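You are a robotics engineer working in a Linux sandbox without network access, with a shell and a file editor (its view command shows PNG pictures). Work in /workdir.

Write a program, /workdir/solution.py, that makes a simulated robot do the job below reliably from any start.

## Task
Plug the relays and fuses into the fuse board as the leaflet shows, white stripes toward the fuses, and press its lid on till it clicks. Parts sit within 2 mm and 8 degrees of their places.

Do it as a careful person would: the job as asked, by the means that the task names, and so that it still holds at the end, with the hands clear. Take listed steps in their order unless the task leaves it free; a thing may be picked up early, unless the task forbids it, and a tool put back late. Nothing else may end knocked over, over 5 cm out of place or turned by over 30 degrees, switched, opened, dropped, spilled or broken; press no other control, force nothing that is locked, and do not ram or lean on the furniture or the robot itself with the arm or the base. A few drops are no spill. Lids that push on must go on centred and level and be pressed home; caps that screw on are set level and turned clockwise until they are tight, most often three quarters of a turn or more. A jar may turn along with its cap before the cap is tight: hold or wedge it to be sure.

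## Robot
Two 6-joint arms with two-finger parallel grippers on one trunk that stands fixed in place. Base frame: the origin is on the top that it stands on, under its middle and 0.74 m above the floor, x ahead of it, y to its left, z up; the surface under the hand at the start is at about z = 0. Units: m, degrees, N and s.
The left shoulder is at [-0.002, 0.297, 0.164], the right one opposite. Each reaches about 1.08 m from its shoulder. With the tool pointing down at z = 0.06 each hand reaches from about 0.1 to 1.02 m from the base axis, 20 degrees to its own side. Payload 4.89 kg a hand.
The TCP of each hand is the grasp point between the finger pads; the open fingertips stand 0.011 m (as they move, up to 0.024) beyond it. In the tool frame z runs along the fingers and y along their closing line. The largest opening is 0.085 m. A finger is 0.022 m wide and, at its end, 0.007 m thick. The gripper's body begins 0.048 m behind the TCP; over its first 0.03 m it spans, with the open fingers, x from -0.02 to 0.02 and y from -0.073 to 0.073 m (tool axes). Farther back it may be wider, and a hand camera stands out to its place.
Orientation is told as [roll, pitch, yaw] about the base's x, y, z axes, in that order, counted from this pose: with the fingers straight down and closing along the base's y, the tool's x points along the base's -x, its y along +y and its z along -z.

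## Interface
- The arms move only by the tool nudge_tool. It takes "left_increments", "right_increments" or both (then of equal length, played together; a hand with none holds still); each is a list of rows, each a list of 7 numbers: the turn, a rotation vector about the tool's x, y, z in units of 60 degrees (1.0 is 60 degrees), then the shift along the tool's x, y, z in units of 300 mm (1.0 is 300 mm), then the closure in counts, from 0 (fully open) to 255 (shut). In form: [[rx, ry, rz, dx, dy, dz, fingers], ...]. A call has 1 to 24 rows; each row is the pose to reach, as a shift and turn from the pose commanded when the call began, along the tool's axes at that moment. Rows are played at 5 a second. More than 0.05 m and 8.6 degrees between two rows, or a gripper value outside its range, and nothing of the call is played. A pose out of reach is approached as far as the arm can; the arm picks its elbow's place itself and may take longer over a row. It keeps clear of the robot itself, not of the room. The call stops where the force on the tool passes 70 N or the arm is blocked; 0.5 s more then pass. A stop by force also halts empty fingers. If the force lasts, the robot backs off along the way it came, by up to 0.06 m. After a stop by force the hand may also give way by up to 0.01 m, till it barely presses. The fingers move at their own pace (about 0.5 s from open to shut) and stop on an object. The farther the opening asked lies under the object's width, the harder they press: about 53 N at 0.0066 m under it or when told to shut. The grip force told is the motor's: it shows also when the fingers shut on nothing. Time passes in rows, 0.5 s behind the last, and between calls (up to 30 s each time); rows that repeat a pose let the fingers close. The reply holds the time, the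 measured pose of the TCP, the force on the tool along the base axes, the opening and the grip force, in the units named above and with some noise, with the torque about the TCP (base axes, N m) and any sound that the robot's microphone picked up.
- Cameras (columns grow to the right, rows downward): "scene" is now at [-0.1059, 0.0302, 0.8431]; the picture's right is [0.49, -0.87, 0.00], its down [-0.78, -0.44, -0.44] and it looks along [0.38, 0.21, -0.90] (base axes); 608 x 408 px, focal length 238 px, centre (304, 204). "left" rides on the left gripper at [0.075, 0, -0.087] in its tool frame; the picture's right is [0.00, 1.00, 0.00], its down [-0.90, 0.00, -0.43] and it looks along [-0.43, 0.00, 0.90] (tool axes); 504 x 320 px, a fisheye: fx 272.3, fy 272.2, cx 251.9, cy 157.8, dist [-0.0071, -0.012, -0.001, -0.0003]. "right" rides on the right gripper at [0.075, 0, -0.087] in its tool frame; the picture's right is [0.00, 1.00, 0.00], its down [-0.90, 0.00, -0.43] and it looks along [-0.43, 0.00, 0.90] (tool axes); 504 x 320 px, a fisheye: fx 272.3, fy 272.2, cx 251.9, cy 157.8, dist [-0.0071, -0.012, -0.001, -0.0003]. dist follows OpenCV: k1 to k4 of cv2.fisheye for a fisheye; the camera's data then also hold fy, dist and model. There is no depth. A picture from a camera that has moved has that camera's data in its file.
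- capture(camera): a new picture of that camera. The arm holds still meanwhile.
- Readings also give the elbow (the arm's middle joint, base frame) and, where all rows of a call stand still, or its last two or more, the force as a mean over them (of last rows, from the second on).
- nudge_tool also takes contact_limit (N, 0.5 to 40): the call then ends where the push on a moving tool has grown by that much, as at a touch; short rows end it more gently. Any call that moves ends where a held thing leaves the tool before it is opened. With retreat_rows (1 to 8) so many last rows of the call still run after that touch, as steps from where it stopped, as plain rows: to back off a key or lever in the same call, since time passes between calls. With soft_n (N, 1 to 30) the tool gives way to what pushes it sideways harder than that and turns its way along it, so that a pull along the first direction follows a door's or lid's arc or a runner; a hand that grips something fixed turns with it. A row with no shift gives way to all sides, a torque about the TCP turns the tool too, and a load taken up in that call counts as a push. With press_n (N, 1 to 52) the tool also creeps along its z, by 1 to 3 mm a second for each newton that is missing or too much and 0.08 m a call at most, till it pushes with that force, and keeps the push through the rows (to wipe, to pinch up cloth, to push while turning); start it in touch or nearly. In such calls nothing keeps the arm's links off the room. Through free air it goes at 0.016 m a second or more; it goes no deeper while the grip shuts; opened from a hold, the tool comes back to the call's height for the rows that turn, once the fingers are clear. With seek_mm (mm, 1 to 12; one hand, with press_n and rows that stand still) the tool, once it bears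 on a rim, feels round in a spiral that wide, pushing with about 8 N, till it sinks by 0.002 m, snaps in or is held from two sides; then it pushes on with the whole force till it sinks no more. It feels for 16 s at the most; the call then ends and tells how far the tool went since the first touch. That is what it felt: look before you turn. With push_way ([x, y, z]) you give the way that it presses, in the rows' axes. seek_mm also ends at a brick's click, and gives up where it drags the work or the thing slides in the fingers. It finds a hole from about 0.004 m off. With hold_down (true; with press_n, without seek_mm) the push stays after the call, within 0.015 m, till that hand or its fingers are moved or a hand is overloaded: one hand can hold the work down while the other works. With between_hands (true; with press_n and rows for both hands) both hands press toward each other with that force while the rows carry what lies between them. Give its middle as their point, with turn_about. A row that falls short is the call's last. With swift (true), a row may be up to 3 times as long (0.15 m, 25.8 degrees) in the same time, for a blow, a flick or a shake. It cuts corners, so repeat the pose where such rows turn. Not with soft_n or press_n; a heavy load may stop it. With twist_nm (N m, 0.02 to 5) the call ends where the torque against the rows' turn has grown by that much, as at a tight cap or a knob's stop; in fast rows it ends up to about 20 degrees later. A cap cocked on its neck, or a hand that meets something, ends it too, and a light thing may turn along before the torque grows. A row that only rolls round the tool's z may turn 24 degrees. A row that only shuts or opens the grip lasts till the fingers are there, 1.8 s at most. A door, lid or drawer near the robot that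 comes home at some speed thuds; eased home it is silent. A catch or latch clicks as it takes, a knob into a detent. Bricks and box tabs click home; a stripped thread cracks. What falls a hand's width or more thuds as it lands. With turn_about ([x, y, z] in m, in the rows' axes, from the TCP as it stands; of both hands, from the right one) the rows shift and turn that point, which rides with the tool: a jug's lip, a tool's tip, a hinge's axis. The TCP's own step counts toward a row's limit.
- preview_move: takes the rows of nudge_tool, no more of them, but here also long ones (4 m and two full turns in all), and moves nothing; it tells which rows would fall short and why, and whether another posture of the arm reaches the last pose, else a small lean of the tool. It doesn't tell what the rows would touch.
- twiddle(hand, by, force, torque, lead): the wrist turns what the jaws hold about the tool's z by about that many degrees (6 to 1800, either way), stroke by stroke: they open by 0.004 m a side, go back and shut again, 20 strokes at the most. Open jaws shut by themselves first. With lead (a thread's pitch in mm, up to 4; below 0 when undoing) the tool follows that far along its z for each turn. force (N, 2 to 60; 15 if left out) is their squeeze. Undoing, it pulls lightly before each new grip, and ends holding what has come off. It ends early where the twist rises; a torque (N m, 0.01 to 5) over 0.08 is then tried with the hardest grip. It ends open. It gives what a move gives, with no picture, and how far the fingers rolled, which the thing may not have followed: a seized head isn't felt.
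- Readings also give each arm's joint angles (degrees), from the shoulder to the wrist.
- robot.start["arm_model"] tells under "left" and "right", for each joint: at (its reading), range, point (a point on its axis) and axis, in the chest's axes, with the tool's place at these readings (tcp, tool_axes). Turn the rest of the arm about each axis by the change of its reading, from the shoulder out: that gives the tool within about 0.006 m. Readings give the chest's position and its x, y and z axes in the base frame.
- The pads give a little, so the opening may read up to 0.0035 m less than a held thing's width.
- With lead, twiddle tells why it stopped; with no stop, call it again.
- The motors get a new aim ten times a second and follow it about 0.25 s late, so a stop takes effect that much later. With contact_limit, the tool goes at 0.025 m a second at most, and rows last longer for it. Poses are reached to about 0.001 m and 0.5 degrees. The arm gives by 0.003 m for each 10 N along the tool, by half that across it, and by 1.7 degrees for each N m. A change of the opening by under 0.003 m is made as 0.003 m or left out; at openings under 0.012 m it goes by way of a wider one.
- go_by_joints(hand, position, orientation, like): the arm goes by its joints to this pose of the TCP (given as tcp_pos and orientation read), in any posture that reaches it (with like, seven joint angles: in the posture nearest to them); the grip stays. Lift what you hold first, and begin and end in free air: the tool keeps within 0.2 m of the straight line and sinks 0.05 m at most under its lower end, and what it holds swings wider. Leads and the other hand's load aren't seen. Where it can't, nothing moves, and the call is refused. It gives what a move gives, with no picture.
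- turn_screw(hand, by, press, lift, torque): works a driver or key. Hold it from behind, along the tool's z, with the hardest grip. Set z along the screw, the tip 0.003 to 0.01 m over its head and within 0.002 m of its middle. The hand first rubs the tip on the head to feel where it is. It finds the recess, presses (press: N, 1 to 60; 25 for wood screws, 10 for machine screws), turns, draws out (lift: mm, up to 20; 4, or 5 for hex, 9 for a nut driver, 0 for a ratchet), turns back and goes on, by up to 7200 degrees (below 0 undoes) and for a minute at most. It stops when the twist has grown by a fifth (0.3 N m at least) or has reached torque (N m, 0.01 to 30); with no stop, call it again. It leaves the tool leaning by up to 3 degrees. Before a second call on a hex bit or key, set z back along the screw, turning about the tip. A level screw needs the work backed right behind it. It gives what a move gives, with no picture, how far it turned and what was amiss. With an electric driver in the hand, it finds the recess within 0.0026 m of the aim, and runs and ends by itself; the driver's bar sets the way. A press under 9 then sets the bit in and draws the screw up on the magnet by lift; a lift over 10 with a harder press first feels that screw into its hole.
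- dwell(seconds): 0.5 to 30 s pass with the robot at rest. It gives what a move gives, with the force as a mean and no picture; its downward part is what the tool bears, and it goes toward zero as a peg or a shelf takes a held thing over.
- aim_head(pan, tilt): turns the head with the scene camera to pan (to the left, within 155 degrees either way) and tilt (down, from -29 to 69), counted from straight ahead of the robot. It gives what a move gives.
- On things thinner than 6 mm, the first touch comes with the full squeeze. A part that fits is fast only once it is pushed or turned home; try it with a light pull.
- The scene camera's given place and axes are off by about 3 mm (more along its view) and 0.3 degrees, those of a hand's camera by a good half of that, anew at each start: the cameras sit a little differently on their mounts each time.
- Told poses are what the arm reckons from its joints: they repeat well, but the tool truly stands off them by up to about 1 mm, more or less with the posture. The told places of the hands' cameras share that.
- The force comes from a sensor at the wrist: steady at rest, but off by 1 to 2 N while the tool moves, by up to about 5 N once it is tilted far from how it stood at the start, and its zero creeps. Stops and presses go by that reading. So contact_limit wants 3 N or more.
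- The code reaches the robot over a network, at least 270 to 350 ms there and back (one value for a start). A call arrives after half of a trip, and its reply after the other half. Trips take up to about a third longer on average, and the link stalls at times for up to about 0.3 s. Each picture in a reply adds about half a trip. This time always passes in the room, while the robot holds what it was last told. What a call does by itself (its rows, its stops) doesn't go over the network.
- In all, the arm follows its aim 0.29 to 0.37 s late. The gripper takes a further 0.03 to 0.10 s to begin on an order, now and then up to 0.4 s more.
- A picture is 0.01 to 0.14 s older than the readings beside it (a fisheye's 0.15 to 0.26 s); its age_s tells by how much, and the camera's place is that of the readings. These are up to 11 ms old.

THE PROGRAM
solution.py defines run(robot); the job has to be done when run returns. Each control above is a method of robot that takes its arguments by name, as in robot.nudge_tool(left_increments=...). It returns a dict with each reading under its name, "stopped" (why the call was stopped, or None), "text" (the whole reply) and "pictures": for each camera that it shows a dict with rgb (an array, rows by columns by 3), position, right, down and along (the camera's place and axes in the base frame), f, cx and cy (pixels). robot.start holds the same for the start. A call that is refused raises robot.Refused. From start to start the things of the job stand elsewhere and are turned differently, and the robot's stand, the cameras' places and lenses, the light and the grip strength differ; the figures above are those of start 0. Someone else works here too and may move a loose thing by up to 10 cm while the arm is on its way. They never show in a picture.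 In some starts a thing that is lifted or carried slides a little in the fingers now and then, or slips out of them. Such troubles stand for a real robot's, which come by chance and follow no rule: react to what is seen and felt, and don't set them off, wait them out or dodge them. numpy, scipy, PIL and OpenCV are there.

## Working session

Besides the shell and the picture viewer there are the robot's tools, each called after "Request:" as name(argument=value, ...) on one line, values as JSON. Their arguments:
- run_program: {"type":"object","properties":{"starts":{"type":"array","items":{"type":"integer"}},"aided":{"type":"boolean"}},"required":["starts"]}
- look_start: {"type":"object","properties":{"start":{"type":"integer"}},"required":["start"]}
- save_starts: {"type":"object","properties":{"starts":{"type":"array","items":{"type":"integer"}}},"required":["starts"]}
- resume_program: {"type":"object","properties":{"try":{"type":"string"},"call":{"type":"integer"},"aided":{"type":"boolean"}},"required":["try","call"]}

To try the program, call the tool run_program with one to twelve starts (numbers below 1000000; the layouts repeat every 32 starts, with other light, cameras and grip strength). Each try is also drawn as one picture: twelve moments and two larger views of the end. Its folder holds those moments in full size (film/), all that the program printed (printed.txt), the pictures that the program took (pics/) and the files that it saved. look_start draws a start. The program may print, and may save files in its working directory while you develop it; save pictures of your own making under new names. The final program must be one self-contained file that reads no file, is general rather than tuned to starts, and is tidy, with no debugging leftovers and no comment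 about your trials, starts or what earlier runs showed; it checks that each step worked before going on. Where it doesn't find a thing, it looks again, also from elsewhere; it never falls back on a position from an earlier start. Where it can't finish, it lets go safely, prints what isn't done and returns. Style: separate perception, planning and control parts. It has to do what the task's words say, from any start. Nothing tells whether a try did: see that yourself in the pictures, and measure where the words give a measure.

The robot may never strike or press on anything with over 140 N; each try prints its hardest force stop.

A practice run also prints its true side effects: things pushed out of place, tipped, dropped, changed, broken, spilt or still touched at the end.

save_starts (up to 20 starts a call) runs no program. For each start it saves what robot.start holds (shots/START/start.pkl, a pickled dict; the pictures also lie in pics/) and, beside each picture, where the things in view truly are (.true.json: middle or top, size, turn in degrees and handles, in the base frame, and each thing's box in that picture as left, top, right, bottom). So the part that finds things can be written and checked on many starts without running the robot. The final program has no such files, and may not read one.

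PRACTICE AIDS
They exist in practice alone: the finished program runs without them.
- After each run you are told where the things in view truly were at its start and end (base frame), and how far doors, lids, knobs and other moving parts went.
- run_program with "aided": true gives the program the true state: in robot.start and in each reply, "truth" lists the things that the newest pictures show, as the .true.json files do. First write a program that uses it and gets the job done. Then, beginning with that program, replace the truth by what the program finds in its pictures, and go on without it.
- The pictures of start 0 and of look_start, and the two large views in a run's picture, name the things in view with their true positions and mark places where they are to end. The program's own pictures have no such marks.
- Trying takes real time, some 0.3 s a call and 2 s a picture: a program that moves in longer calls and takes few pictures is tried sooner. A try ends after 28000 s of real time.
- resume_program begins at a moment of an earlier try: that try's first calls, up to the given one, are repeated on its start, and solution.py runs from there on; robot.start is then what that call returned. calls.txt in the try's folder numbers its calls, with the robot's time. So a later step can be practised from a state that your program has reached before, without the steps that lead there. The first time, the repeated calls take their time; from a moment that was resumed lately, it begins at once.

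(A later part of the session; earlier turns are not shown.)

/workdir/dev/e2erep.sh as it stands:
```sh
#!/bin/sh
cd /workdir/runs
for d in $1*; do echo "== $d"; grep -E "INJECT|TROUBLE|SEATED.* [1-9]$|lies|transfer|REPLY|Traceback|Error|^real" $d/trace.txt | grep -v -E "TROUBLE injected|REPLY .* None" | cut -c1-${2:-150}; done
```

Request:
run_program(starts=[123,124,125,126,127,128,129,130,131,132,133,134], aided=true)

```text
start 123: the program ran to its end; ended at 1227 s after 582 calls; force stops 0; side effects: none; picture: runs/038_start123/film.png
truly, at the start (base frame, m): large blue fuse middle [0.099, -0.256, 0.022], turned -98.0 degrees; large yellow fuse middle [0.164, -0.227, 0.022], turned -98.0 degrees; large red fuse middle [0.11, -0.181, 0.022], turned -98.0 degrees; large green fuse middle [0.152, -0.302, 0.022], turned -98.0 degrees; large orange fuse middle [0.104, -0.218, 0.022], turned -98.0 degrees; small yellow fuse middle [0.158, -0.265, 0.021], turned -98.0 degrees; small red fuse middle [0.093, -0.293, 0.021], turned -98.0 degrees; small blue fuse middle [0.169, -0.189, 0.021], turned -98.0 degrees; black relay middle [0.07, 0.112, 0.026], turned -57.0 degrees; grey relay middle [0.088, 0.195, 0.026], turned -57.0 degrees; green relay middle [0.038, 0.163, 0.026], turned -57.0 degrees; black relay middle [0.12, 0.145, 0.026], turned -57.0 degrees; clear lid middle [0.233, 0.234, 0.032], turned -89.0 degrees; fuse board leaflet middle [0.434, 0.13, 0.133], turned -97.0 degrees; fuse block middle [0.131, -0.241, 0.009], turned -98.0 degrees
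truly, at the end (base frame, m): large blue fuse middle [0.157, 0.072, 0.044], turned -90.0 degrees; large yellow fuse middle [0.157, 0.049, 0.045], turned -90.0 degrees; large red fuse middle [0.157, 0.026, 0.044], turned -90.0 degrees; large green fuse middle [0.157, 0.003, 0.045], turned -90.0 degrees; large orange fuse middle [0.157, -0.02, 0.045], turned -90.0 degrees; small yellow fuse middle [0.157, -0.041, 0.043], turned -90.0 degrees; small red fuse middle [0.157, -0.06, 0.043], turned -90.0 degrees; small blue fuse middle [0.157, -0.079, 0.043], turned -90.0 degrees; black relay middle [0.207, 0.066, 0.048], turned -90.0 degrees; grey relay middle [0.207, 0.022, 0.048], turned -90.0 degrees; green relay middle [0.207, -0.022, 0.048], turned -90.0 degrees; black relay middle [0.207, -0.066, 0.048], turned -90.0 degrees; clear lid middle [0.18, 0.0, 0.064], turned -90.0 degrees

start 124: the program ran to its end; ended at 327 s after 155 calls; force stops 0; side effects: none; picture: runs/038_start124/film.png
truly, at the start (base frame, m): large blue fuse middle [0.2, -0.292, 0.022], turned -67.0 degrees; large yellow fuse middle [0.24, -0.233, 0.022], turned -67.0 degrees; large red fuse middle [0.17, -0.222, 0.022], turned -67.0 degrees; large green fuse middle [0.27, -0.303, 0.022], turned -67.0 degrees; large orange fuse middle [0.185, -0.257, 0.022], turned -67.0 degrees; small yellow fuse middle [0.255, -0.268, 0.021], turned -67.0 degrees; small red fuse middle [0.215, -0.327, 0.021], turned -67.0 degrees; small blue fuse middle [0.225, -0.198, 0.021], turned -67.0 degrees; black relay middle [0.066, 0.153, 0.026], turned -78.0 degrees; grey relay middle [0.111, 0.224, 0.026], turned -78.0 degrees; green relay middle [0.053, 0.211, 0.026],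 turned -78.0 degrees; black relay middle [0.124, 0.165, 0.026], turned -78.0 degrees; clear lid middle [0.234, 0.249, 0.032], turned -89.0 degrees; fuse board leaflet middle [0.46, -0.033, 0.133], turned -104.0 degrees; fuse block middle [0.22, -0.263, 0.009], turned -67.0 degrees
truly, at the end (base frame, m): large blue fuse middle [0.2, -0.292, 0.022], turned -67.0 degrees; large yellow fuse middle [0.24, -0.233, 0.022], turned -67.0 degrees; large red fuse middle [0.17, -0.222, 0.022], turned -67.0 degrees; large green fuse middle [0.27, -0.303, 0.022], turned -67.0 degrees; large orange fuse middle [0.185, -0.257, 0.022], turned -67.0 degrees; small yellow fuse middle [0.255, -0.268, 0.021], turned -67.0 degrees; small red fuse middle [0.215, -0.327, 0.021], turned -67.0 degrees; small blue fuse middle [0.225, -0.198, 0.021], turned -67.0 degrees; black relay middle [0.207, 0.066, 0.048], turned -90.0 degrees; grey relay middle [0.207, 0.022, 0.048], turned -90.0 degrees; green relay middle [0.207, -0.022, 0.048], turned -90.0 degrees; black relay middle [0.059, 0.036, 0.014], turned -67.0 degrees; clear lid middle [0.234, 0.249, 0.032], turned -89.0 degrees; relay block middle [0.089, 0.188, 0.009], turned -78.0 degrees; fuse board leaflet middle [0.46, -0.033, 0.133], turned -104.0 degrees; fuse block middle [0.22, -0.263, 0.009], turned -67.0 degrees
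ws])[0])
  File "solution.py", line 961, in <lambda>
    key=lambda pose: mean_of_views([sharpness(view, lambda eye: marks, pose) for view in views])[0])
                     ~~~~~~~~~~~~~~~~~~~~~~~~~~~~~~~~~~~~~~~~~~~~~~~~~~~~~~~~~~~~~~~~~~~~~~~~~~~^^^
IndexError: invalid index to scalar variable.

start 125: the program ran to its end; ended at 1374 s after 611 calls; force stops 0; side effects: none; picture: runs/038_start125/film.png
truly, at the start (base frame, m): large blue fuse middle [0.018, -0.199, 0.022], turned -77.0 degrees; large yellow fuse middle [0.068, -0.148, 0.022], turned -77.0 degrees; large red fuse middle [0.001, -0.124, 0.022], turned -77.0 degrees; large green fuse middle [0.085, -0.222, 0.022], turned -77.0 degrees; large orange fuse middle [0.009, -0.162, 0.022], turned -77.0 degrees; small yellow fuse middle [0.076, -0.185, 0.021], turned -77.0 degrees; small blue fuse middle [0.059, -0.111, 0.021], turned -77.0 degrees; black relay middle [0.077, 0.111, 0.026], turned -53.0 degrees; grey relay middle [0.089, 0.194, 0.026], turned -53.0 degrees; green relay middle [0.041, 0.159, 0.026], turned -53.0 degrees; black relay middle [0.125, 0.146, 0.026], turned -53.0 degrees; clear lid middle [0.242, 0.294, 0.032], turned -86.0 degrees; fuse board leaflet middle [0.442, 0.012, 0.133], turned -86.0 degrees
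truly, at the end (base frame, m): large blue fuse middle [0.157, 0.072, 0.044], turned -90.0 degrees; large yellow fuse middle [0.157, 0.049, 0.044], turned -90.0 degrees; large red fuse middle [0.157, 0.026, 0.045], turned -90.0 degrees; large green fuse middle [0.157, 0.003, 0.045], turned -90.0 degrees; large orange fuse middle [0.157, -0.02, 0.045], turned -90.0 degrees; small yellow fuse middle [0.157, -0.041, 0.043], turned -90.0 degrees; small red fuse middle [0.157, -0.06, 0.043], turned -90.0 degrees; small blue fuse middle [0.157, -0.079, 0.043], turned -90.0 degrees; black relay middle [0.207, 0.066, 0.048], turned -90.0 degrees; grey relay middle [0.207, 0.022, 0.048], turned -90.0 degrees; green relay middle [0.207, -0.022, 0.048], turned -90.0 degrees; black relay middle [0.207, -0.066, 0.048], turned -90.0 degrees; clear lid middle [0.18, 0.0, 0.064], turned -90.0 degrees

start 126: the program ran to its end; ended at 1016 s after 503 calls; force stops 0; side effects: none; picture: runs/038_start126/film.png
truly, at the start (base frame, m): large blue fuse middle [0.165, -0.298, 0.022], turned -97.0 degrees; large yellow fuse middle [0.229, -0.267, 0.022], turned -97.0 degrees; large red fuse middle [0.174, -0.222, 0.022], turned -97.0 degrees; large green fuse middle [0.22, -0.342, 0.022], turned -97.0 degrees; large orange fuse middle [0.169, -0.26, 0.022], turned -97.0 degrees; small yellow fuse middle [0.224, -0.305, 0.021], turned -97.0 degrees; small red fuse middle [0.16, -0.335, 0.021], turned -97.0 degrees; small blue fuse middle [0.233, -0.229, 0.021], turned -97.0 degrees; black relay middle [0.045, 0.241, 0.026], turned -123.0 degrees; grey relay middle [0.128, 0.259, 0.026], turned -123.0 degrees; green relay middle [0.078, 0.292, 0.026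], turned -123.0 degrees; black relay middle [0.095, 0.209, 0.026], turned -123.0 degrees; clear lid middle [0.304, 0.241, 0.032], turned -63.0 degrees; fuse board leaflet middle [0.444, -0.112, 0.133], turned -76.0 degrees; fuse block middle [0.197, -0.282, 0.009], turned -97.0 degrees
truly, at the end (base frame, m): large blue fuse middle [0.157, 0.072, 0.045], turned -90.0 degrees; large yellow fuse middle [0.157, 0.049, 0.044], turned -90.0 degrees; large red fuse middle [0.157, 0.026, 0.045], turned -90.0 degrees; large green fuse middle [0.157, 0.003, 0.045], turned -90.0 degrees; large orange fuse middle [0.157, -0.02, 0.045], turned 90.0 degrees; small yellow fuse middle [0.157, -0.041, 0.043], turned -90.0 degrees; small red fuse middle [0.157, -0.06, 0.043], turned -90.0 degrees; small blue fuse middle [0.157, -0.079, 0.043], turned -90.0 degrees; black relay middle [0.207, 0.066, 0.048], turned -90.0 degrees; grey relay middle [0.207, 0.022, 0.048], turned -90.0 degrees; green relay middle [0.207, -0.022, 0.048], turned -90.0 degrees; black relay middle [0.207, -0.066, 0.048], turned -90.0 degrees; clear lid middle [0.18, 0.0, 0.064], turned -90.0 degrees

start 127: the program ran to its end; ended at 1045 s after 514 calls; force stops 0; side effects: none; picture: runs/038_start127/film.png
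truly, at the start (base frame, m): large blue fuse middle [0.194, -0.271, 0.022], turned -61.0 degrees; large yellow fuse middle [0.227, -0.208, 0.022], turned -61.0 degrees; large red fuse middle [0.156, -0.204, 0.022], turned -61.0 degrees; large green fuse middle [0.264, -0.274, 0.022], turned -61.0 degrees; large orange fuse middle [0.175, -0.237, 0.022], turned -61.0 degrees; small yellow fuse middle [0.246, -0.241, 0.021], turned -61.0 degrees; small red fuse middle [0.212, -0.304, 0.021], turned -61.0 degrees; small blue fuse middle [0.208, -0.175, 0.021], turned -61.0 degrees; black relay middle [0.079, 0.204, 0.026], turned -59.0 degrees; grey relay middle [0.1, 0.286, 0.026], turned -59.0 degrees; green relay middle [0.048, 0.255, 0.026], turned -59.0 degrees; black relay middle [0.131, 0.235, 0.026], turned -59.0 degrees; clear lid middle [0.263, 0.254, 0.032], turned -100.0 degrees; fuse board leaflet middle [0.504, -0.025, 0.133], turned -93.0 degrees
truly, at the end (base frame, m): large blue fuse middle [0.157, 0.072, 0.045], turned -90.0 degrees; large yellow fuse middle [0.157, 0.049, 0.044], turned -90.0 degrees; large red fuse middle [0.157, 0.026, 0.044], turned -90.0 degrees; large green fuse middle [0.157, 0.003, 0.044], turned -90.0 degrees; large orange fuse middle [0.157, -0.02, 0.044], turned -90.0 degrees; small yellow fuse middle [0.157, -0.041, 0.043], turned -90.0 degrees; small red fuse middle [0.157, -0.06, 0.043], turned -90.0 degrees; small blue fuse middle [0.157, -0.079, 0.043], turned -90.0 degrees; black relay middle [0.207, 0.066, 0.048], turned -90.0 degrees; grey relay middle [0.207, 0.022, 0.048], turned -90.0 degrees; green relay middle [0.207, -0.022, 0.048], turned -90.0 degrees; black relay middle [0.207, -0.066, 0.048],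 turned -90.0 degrees; clear lid middle [0.18, 0.0, 0.064], turned -90.0 degrees

start 128: the program ran to its end; ended at 972 s after 489 calls; force stops 0; side effects: none; picture: runs/038_start128/film.png
truly, at the start (base frame, m): large blue fuse middle [0.055, -0.226, 0.022], turned -101.0 degrees; large yellow fuse middle [0.121, -0.2, 0.022], turned -101.0 degrees; large red fuse middle [0.069, -0.151, 0.022], turned -101.0 degrees; large green fuse middle [0.107, -0.274, 0.022], turned -101.0 degrees; large orange fuse middle [0.062, -0.189, 0.022], turned -101.0 degrees; small yellow fuse middle [0.114, -0.237, 0.021], turned -101.0 degrees; small blue fuse middle [0.128, -0.162, 0.021], turned -101.0 degrees; black relay middle [0.007, 0.144, 0.026], turned -112.0 degrees; grey relay middle [0.085, 0.178, 0.026], turned -112.0 degrees; green relay middle [0.03, 0.2, 0.026], turned -112.0 degrees; black relay middle [0.063, 0.122, 0.026], turned -112.0 degrees; clear lid middle [0.227, 0.295, 0.032], turned -69.0 degrees; fuse board leaflet middle [0.484, -0.039, 0.133], turned -84.0 degrees
truly, at the end (base frame, m): large blue fuse middle [0.157, 0.072, 0.044], turned -90.0 degrees; large yellow fuse middle [0.157, 0.049, 0.044], turned -90.0 degrees; large red fuse middle [0.157, 0.026, 0.044], turned -90.0 degrees; large green fuse middle [0.157, 0.003, 0.044], turned -90.0 degrees; large orange fuse middle [0.157, -0.02, 0.044], turned -90.0 degrees; small yellow fuse middle [0.157, -0.041, 0.043], turned 90.0 degrees; small red fuse middle [0.157, -0.06, 0.043], turned -90.0 degrees; small blue fuse middle [0.157, -0.079, 0.043], turned -90.0 degrees; black relay middle [0.207, 0.066, 0.048], turned -90.0 degrees; grey relay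 middle [0.207, 0.022, 0.048], turned -90.0 degrees; green relay middle [0.207, -0.022, 0.048], turned -90.0 degrees; black relay middle [0.207, -0.066, 0.048], turned -90.0 degrees; clear lid middle [0.18, 0.0, 0.064], turned -90.0 degrees

start 129: the program ran to its end; ended at 1504 s after 805 calls; force stops 0; side effects: none; picture: runs/038_start129/film.png
truly, at the start (base frame, m): large blue fuse middle [0.207, -0.232, 0.022], turned -83.0 degrees; large yellow fuse middle [0.262, -0.187, 0.022], turned -83.0 degrees; large red fuse middle [0.198, -0.157, 0.022], turned -83.0 degrees; large green fuse middle [0.271, -0.262, 0.022], turned -83.0 degrees; large orange fuse middle [0.202, -0.194, 0.022], turned -83.0 degrees; small yellow fuse middle [0.267, -0.225, 0.021], turned -83.0 degrees; small red fuse middle [0.212, -0.27, 0.021], turned -83.0 degrees; small blue fuse middle [0.257, -0.149, 0.021], turned -83.0 degrees; black relay middle [0.01, 0.169, 0.026], turned -87.0 degrees; grey relay middle [0.067, 0.232, 0.026], turned -87.0 degrees; green relay middle [0.007, 0.229, 0.026], turned -87.0 degrees; black relay middle [0.07, 0.172, 0.026], turned -87.0 degrees; clear lid middle [0.212, 0.261, 0.032], turned -68.0 degrees; fuse board leaflet middle [0.463, -0.025, 0.133], turned -103.0 degrees; fuse block middle [0.235, -0.209, 0.009], turned -83.0 degrees
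truly, at the end (base frame, m): large blue fuse middle [0.207, -0.232, 0.022], turned -83.0 degrees; large yellow fuse middle [0.262, -0.187, 0.022], turned -83.0 degrees; large red fuse middle [0.198, -0.157, 0.022], turned -83.0 degrees; large green fuse middle [0.271, -0.262, 0.022], turned -83.0 degrees; large orange fuse middle [0.202, -0.194, 0.022], turned -83.0 degrees; small yellow fuse middle [0.267, -0.225, 0.021], turned -83.0 degrees; small blue fuse middle [0.257, -0.149, 0.021], turned -83.0 degrees; black relay middle [0.207, 0.066, 0.048], turned -90.0 degrees; grey relay middle [0.207, 0.022, 0.048], turned -90.0 degrees; green relay middle [0.207, -0.022, 0.048], turned -90.0 degrees; black relay middle [0.07, 0.172, 0.026], turned -87.0 degrees; clear lid middle [0.212, 0.261, 0.032], turned -68.0 degrees; fuse block middle [0.235, -0.209, 0.009], turned -83.0 degrees; fuse board leaflet middle [0.463, -0.025, 0.133], turned -103.0 degrees; relay block middle [0.038, 0.201, 0.009], turned -87.0 degrees
t.name}", self.fill, socket) for socket in sockets]
               ~~~~~~~~~~~~^^^^^^^^^^^^^^^^^^^^^^^^^^^^^^^^^^^^^^^^^
  File "solution.py", line 1837, in attempt
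    step(*arguments)
    ~~~~^^^^^^^^^^^^
  File "solution.py", line 1929, in fill
    raise SystemError('enough')
SystemError: enough

start 130: the program ran to its end; ended at 2036 s after 804 calls; force stops 0; side effects: none; picture: runs/038_start130/film.png
truly, at the start (base frame, m): large blue fuse middle [0.012, -0.172, 0.022], turned -100.0 degrees; large yellow fuse middle [0.078, -0.145, 0.022], turned -100.0 degrees; large red fuse middle [0.025, -0.098, 0.022], turned -100.0 degrees; large green fuse middle [0.065, -0.22, 0.022], turned -100.0 degrees; small blue fuse middle [0.084, -0.107, 0.021], turned -100.0 degrees; black relay middle [0.078, 0.106, 0.026], turned -88.0 degrees; grey relay middle [0.136, 0.168, 0.026], turned -88.0 degrees; green relay middle [0.076, 0.166, 0.026], turned -88.0 degrees; black relay middle [0.138, 0.108, 0.026], turned -88.0 degrees; clear lid middle [0.334, 0.184, 0.032], turned -93.0 degrees; fuse board leaflet middle [0.407, -0.148, 0.133], turned -94.0 degrees
truly, at the end (base frame, m): large blue fuse middle [0.012, -0.172, 0.022], turned -100.0 degrees; large yellow fuse middle [0.078, -0.145, 0.022], turned -100.0 degrees; large red fuse middle [0.025, -0.098, 0.022], turned -100.0 degrees; large green fuse middle [0.078, -0.219, 0.033], turned -104.0 degrees; large orange fuse middle [0.157, -0.07, 0.044], turned -90.0 degrees; small yellow fuse middle [0.072, -0.182, 0.021], turned -100.0 degrees; small red fuse middle [0.006, -0.21, 0.021], turned -100.0 degrees; small blue fuse middle [0.084, -0.107, 0.021], turned -100.0 degrees; black relay middle [0.207, 0.016, 0.048], turned -90.0 degrees; grey relay middle [0.2, -0.28, 0.019], turned -90.0 degrees; green relay middle [0.207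, -0.072, 0.048], turned -90.0 degrees; black relay middle [0.207, -0.116, 0.048], turned -90.0 degrees; clear lid middle [0.338, 0.184, 0.032], turned -91.0 degrees
Not done: the FAN relay (it does not come to stand).
t.name}", self.fill, socket) for socket in sockets]
               ~~~~~~~~~~~~^^^^^^^^^^^^^^^^^^^^^^^^^^^^^^^^^^^^^^^^^
  File "solution.py", line 1837, in attempt
    step(*arguments)
    ~~~~^^^^^^^^^^^^
  File "solution.py", line 1929, in fill
    raise SystemError('enough')
SystemError: enough

start 131: the program ran to its end; ended at 1961 s after 818 calls; force stops 0; side effects: none; picture: runs/038_start131/film.png
truly, at the start (base frame, m): large blue fuse middle [0.226, -0.232, 0.022], turned -73.0 degrees; large yellow fuse middle [0.272, -0.178, 0.022], turned -73.0 degrees; large red fuse middle [0.204, -0.16, 0.022], turned -73.0 degrees; large green fuse middle [0.294, -0.251, 0.022], turned -73.0 degrees; large orange fuse middle [0.215, -0.196, 0.022], turned -73.0 degrees; small yellow fuse middle [0.283, -0.215, 0.021], turned -73.0 degrees; small red fuse middle [0.237, -0.269, 0.021], turned -73.0 degrees; small blue fuse middle [0.261, -0.142, 0.021], turned -73.0 degrees; black relay middle [0.007, 0.2, 0.026], turned -97.0 degrees; grey relay middle [0.074, 0.252, 0.026], turned -97.0 degrees; green relay middle [0.014, 0.26, 0.026], turned -97.0 degrees; black relay middle [0.066, 0.193, 0.026], turned -97.0 degrees; clear lid middle [0.231, 0.229, 0.032], turned -88.0 degrees; fuse board leaflet middle [0.466, 0.042, 0.133], turned -85.0 degrees; fuse block middle [0.249, -0.205, 0.009], turned -73.0 degrees
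truly, at the end (base frame, m): large blue fuse middle [0.157, 0.072, 0.045], turned -90.0 degrees; large yellow fuse middle [0.157, 0.049, 0.045], turned -90.0 degrees; large red fuse middle [0.157, 0.026, 0.044], turned -90.0 degrees; large green fuse middle [0.157, 0.003, 0.044], turned -90.0 degrees; large orange fuse middle [0.195, -0.131, 0.014], turned -73.0 degrees; small red fuse middle [0.157, -0.06, 0.043], turned -90.0 degrees; small blue fuse middle [0.157, -0.079, 0.043], turned -90.0 degrees; black relay middle [0.207, 0.066, 0.048], turned -90.0 degrees; grey relay middle [0.207, 0.022, 0.048], turned -90.0 degrees; green relay middle [0.207, -0.022, 0.048], turned -90.0 degrees; black relay middle [0.207, -0.066, 0.048], turned -90.0 degrees; clear lid middle [0.231, 0.229, 0.032], turned -88.0 degrees; fuse block middle [0.249, -0.206, 0.009], turned -73.0 degrees; fuse board leaflet middle [0.466, 0.042, 0.133], turned -85.0 degrees; relay block middle [0.04, 0.226, 0.009], turned -97.0 degrees
Not done: the large 40 A fuse (it is nowhere to be seen).
t.name}", self.fill, socket) for socket in sockets]
               ~~~~~~~~~~~~^^^^^^^^^^^^^^^^^^^^^^^^^^^^^^^^^^^^^^^^^
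  File "solution.py", line 1837, in attempt
    step(*arguments)
    ~~~~^^^^^^^^^^^^
  File "solution.py", line 1929, in fill
    raise SystemError('enough')
SystemError: enough

start 132: the program ran to its end; ended at 970 s after 465 calls; force stops 0; side effects: none; picture: runs/038_start132/film.png
truly, at the start (base frame, m): large blue fuse middle [0.026, -0.198, 0.022], turned -108.0 degrees; large yellow fuse middle [0.095, -0.181, 0.022], turned -108.0 degrees; large red fuse middle [0.05, -0.126, 0.022], turned -108.0 degrees; large green fuse middle [0.071, -0.253, 0.022], turned -108.0 degrees; large orange fuse middle [0.038, -0.162, 0.022], turned -108.0 degrees; small yellow fuse middle [0.083, -0.217, 0.021], turned -108.0 degrees; small blue fuse middle [0.107, -0.145, 0.021], turned -108.0 degrees; black relay middle [0.047, 0.125, 0.026], turned -86.0 degrees; grey relay middle [0.102, 0.189, 0.026], turned -86.0 degrees; green relay middle [0.042, 0.185, 0.026], turned -86.0 degrees; black relay middle [0.107, 0.129, 0.026], turned -86.0 degrees; clear lid middle [0.286, 0.224, 0.032], turned -97.0 degrees; fuse board leaflet middle [0.501, -0.096, 0.133], turned -82.0 degrees
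truly, at the end (base frame, m): large blue fuse middle [0.157, 0.072, 0.044], turned 90.0 degrees; large yellow fuse middle [0.157, 0.049, 0.045], turned -90.0 degrees; large red fuse middle [0.157, 0.026, 0.045], turned -90.0 degrees; large green fuse middle [0.157, 0.003, 0.044], turned -90.0 degrees; large orange fuse middle [0.157, -0.02, 0.045], turned -90.0 degrees; small yellow fuse middle [0.157, -0.041, 0.043], turned -90.0 degrees; small red fuse middle [0.157, -0.06, 0.043], turned -90.0 degrees; small blue fuse middle [0.157, -0.079, 0.043], turned -90.0 degrees; black relay middle [0.207, 0.066, 0.048], turned -90.0 degrees; grey relay middle [0.207, 0.022, 0.048], turned -90.0 degrees; green relay middle [0.207, -0.022, 0.048], turned -90.0 degrees; black relay middle [0.207, -0.066, 0.048], turned -90.0 degrees; clear lid middle [0.18, 0.0, 0.064], turned -90.0 degrees

start 133: the program ran to its end; ended at 1328 s after 614 calls; force stops 0; side effects: none; picture: runs/038_start133/film.png
truly, at the start (base frame, m): large blue fuse middle [0.043, -0.202, 0.022], turned -127.0 degrees; large yellow fuse middle [0.114, -0.208, 0.022], turned -127.0 degrees; large red fuse middle [0.09, -0.142, 0.022], turned -127.0 degrees; small blue fuse middle [0.137, -0.178, 0.021], turned -127.0 degrees; black relay middle [0.017, 0.198, 0.026], turned -113.0 degrees; grey relay middle [0.096, 0.23, 0.026], turned -113.0 degrees; green relay middle [0.04, 0.253, 0.026], turned -113.0 degrees; black relay middle [0.072, 0.174, 0.026], turned -113.0 degrees; clear lid middle [0.228, 0.231, 0.032], turned -89.0 degrees; fuse board leaflet middle [0.457, 0.031, 0.133], turned -100.0 degrees; fuse block middle [0.079, -0.205, 0.009], turned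 -127.0 degrees
truly, at the end (base frame, m): large blue fuse middle [0.157, 0.072, 0.045], turned -90.0 degrees; large yellow fuse middle [0.157, 0.049, 0.044], turned -90.0 degrees; large red fuse middle [0.157, 0.026, 0.045], turned -90.0 degrees; large green fuse middle [0.157, 0.003, 0.044], turned -90.0 degrees; large orange fuse middle [0.157, -0.02, 0.044], turned -90.0 degrees; small yellow fuse middle [0.157, -0.041, 0.043], turned -90.0 degrees; small red fuse middle [0.157, -0.06, 0.043], turned -90.0 degrees; small blue fuse middle [0.157, -0.079, 0.043], turned -90.0 degrees; black relay middle [0.207, -0.066, 0.048], turned -90.0 degrees; grey relay middle [0.207, 0.022, 0.048], turned -90.0 degrees; green relay middle [0.207, -0.022, 0.048], turned -90.0 degrees; black relay middle [0.207, 0.066, 0.048], turned -90.0 degrees; clear lid middle [0.18, 0.0, 0.064], turned -90.0 degrees

start 134: the program ran to its end; ended at 1589 s after 733 calls; force stops 0; side effects: none; picture: runs/038_start134/film.png
truly, at the start (base frame, m): large blue fuse middle [0.018, -0.201, 0.022], turned -94.0 degrees; large yellow fuse middle [0.081, -0.167, 0.022], turned -94.0 degrees; large red fuse middle [0.023, -0.126, 0.022], turned -94.0 degrees; large green fuse middle [0.076, -0.243, 0.022], turned -94.0 degrees; large orange fuse middle [0.021, -0.164, 0.022], turned -94.0 degrees; small yellow fuse middle [0.078, -0.205, 0.021], turned -94.0 degrees; small blue fuse middle [0.083, -0.129, 0.021], turned -94.0 degrees; black relay middle [0.008, 0.147, 0.026], turned -92.0 degrees; grey relay middle [0.07, 0.205, 0.026], turned -92.0 degrees; green relay middle [0.01, 0.207, 0.026], turned -92.0 degrees; black relay middle [0.068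, 0.145, 0.026], turned -92.0 degrees; clear lid middle [0.238, 0.193, 0.032], turned -88.0 degrees; fuse board leaflet middle [0.433, -0.073, 0.133], turned -96.0 degrees
truly, at the end (base frame, m): large blue fuse middle [0.157, 0.022, 0.044], turned -90.0 degrees; large yellow fuse middle [0.157, -0.001, 0.044], turned -90.0 degrees; large red fuse middle [0.157, -0.024, 0.044], turned -90.0 degrees; large green fuse middle [0.157, -0.047, 0.044], turned -90.0 degrees; large orange fuse middle [0.157, -0.07, 0.045], turned -90.0 degrees; small yellow fuse middle [0.157, -0.091, 0.043], turned -90.0 degrees; small red fuse middle [0.157, -0.11, 0.043], turned -90.0 degrees; small blue fuse middle [0.157, -0.129, 0.043], turned -90.0 degrees; black relay middle [0.207, 0.016, 0.048], turned -90.0 degrees; grey relay middle [0.207, -0.028, 0.048], turned -90.0 degrees; green relay middle [0.207, -0.072, 0.048], turned -90.0 degrees; black relay middle [0.207, -0.116, 0.048], turned -90.0 degrees; clear lid middle [0.18, -0.05, 0.064], turned -90.0 degrees
```

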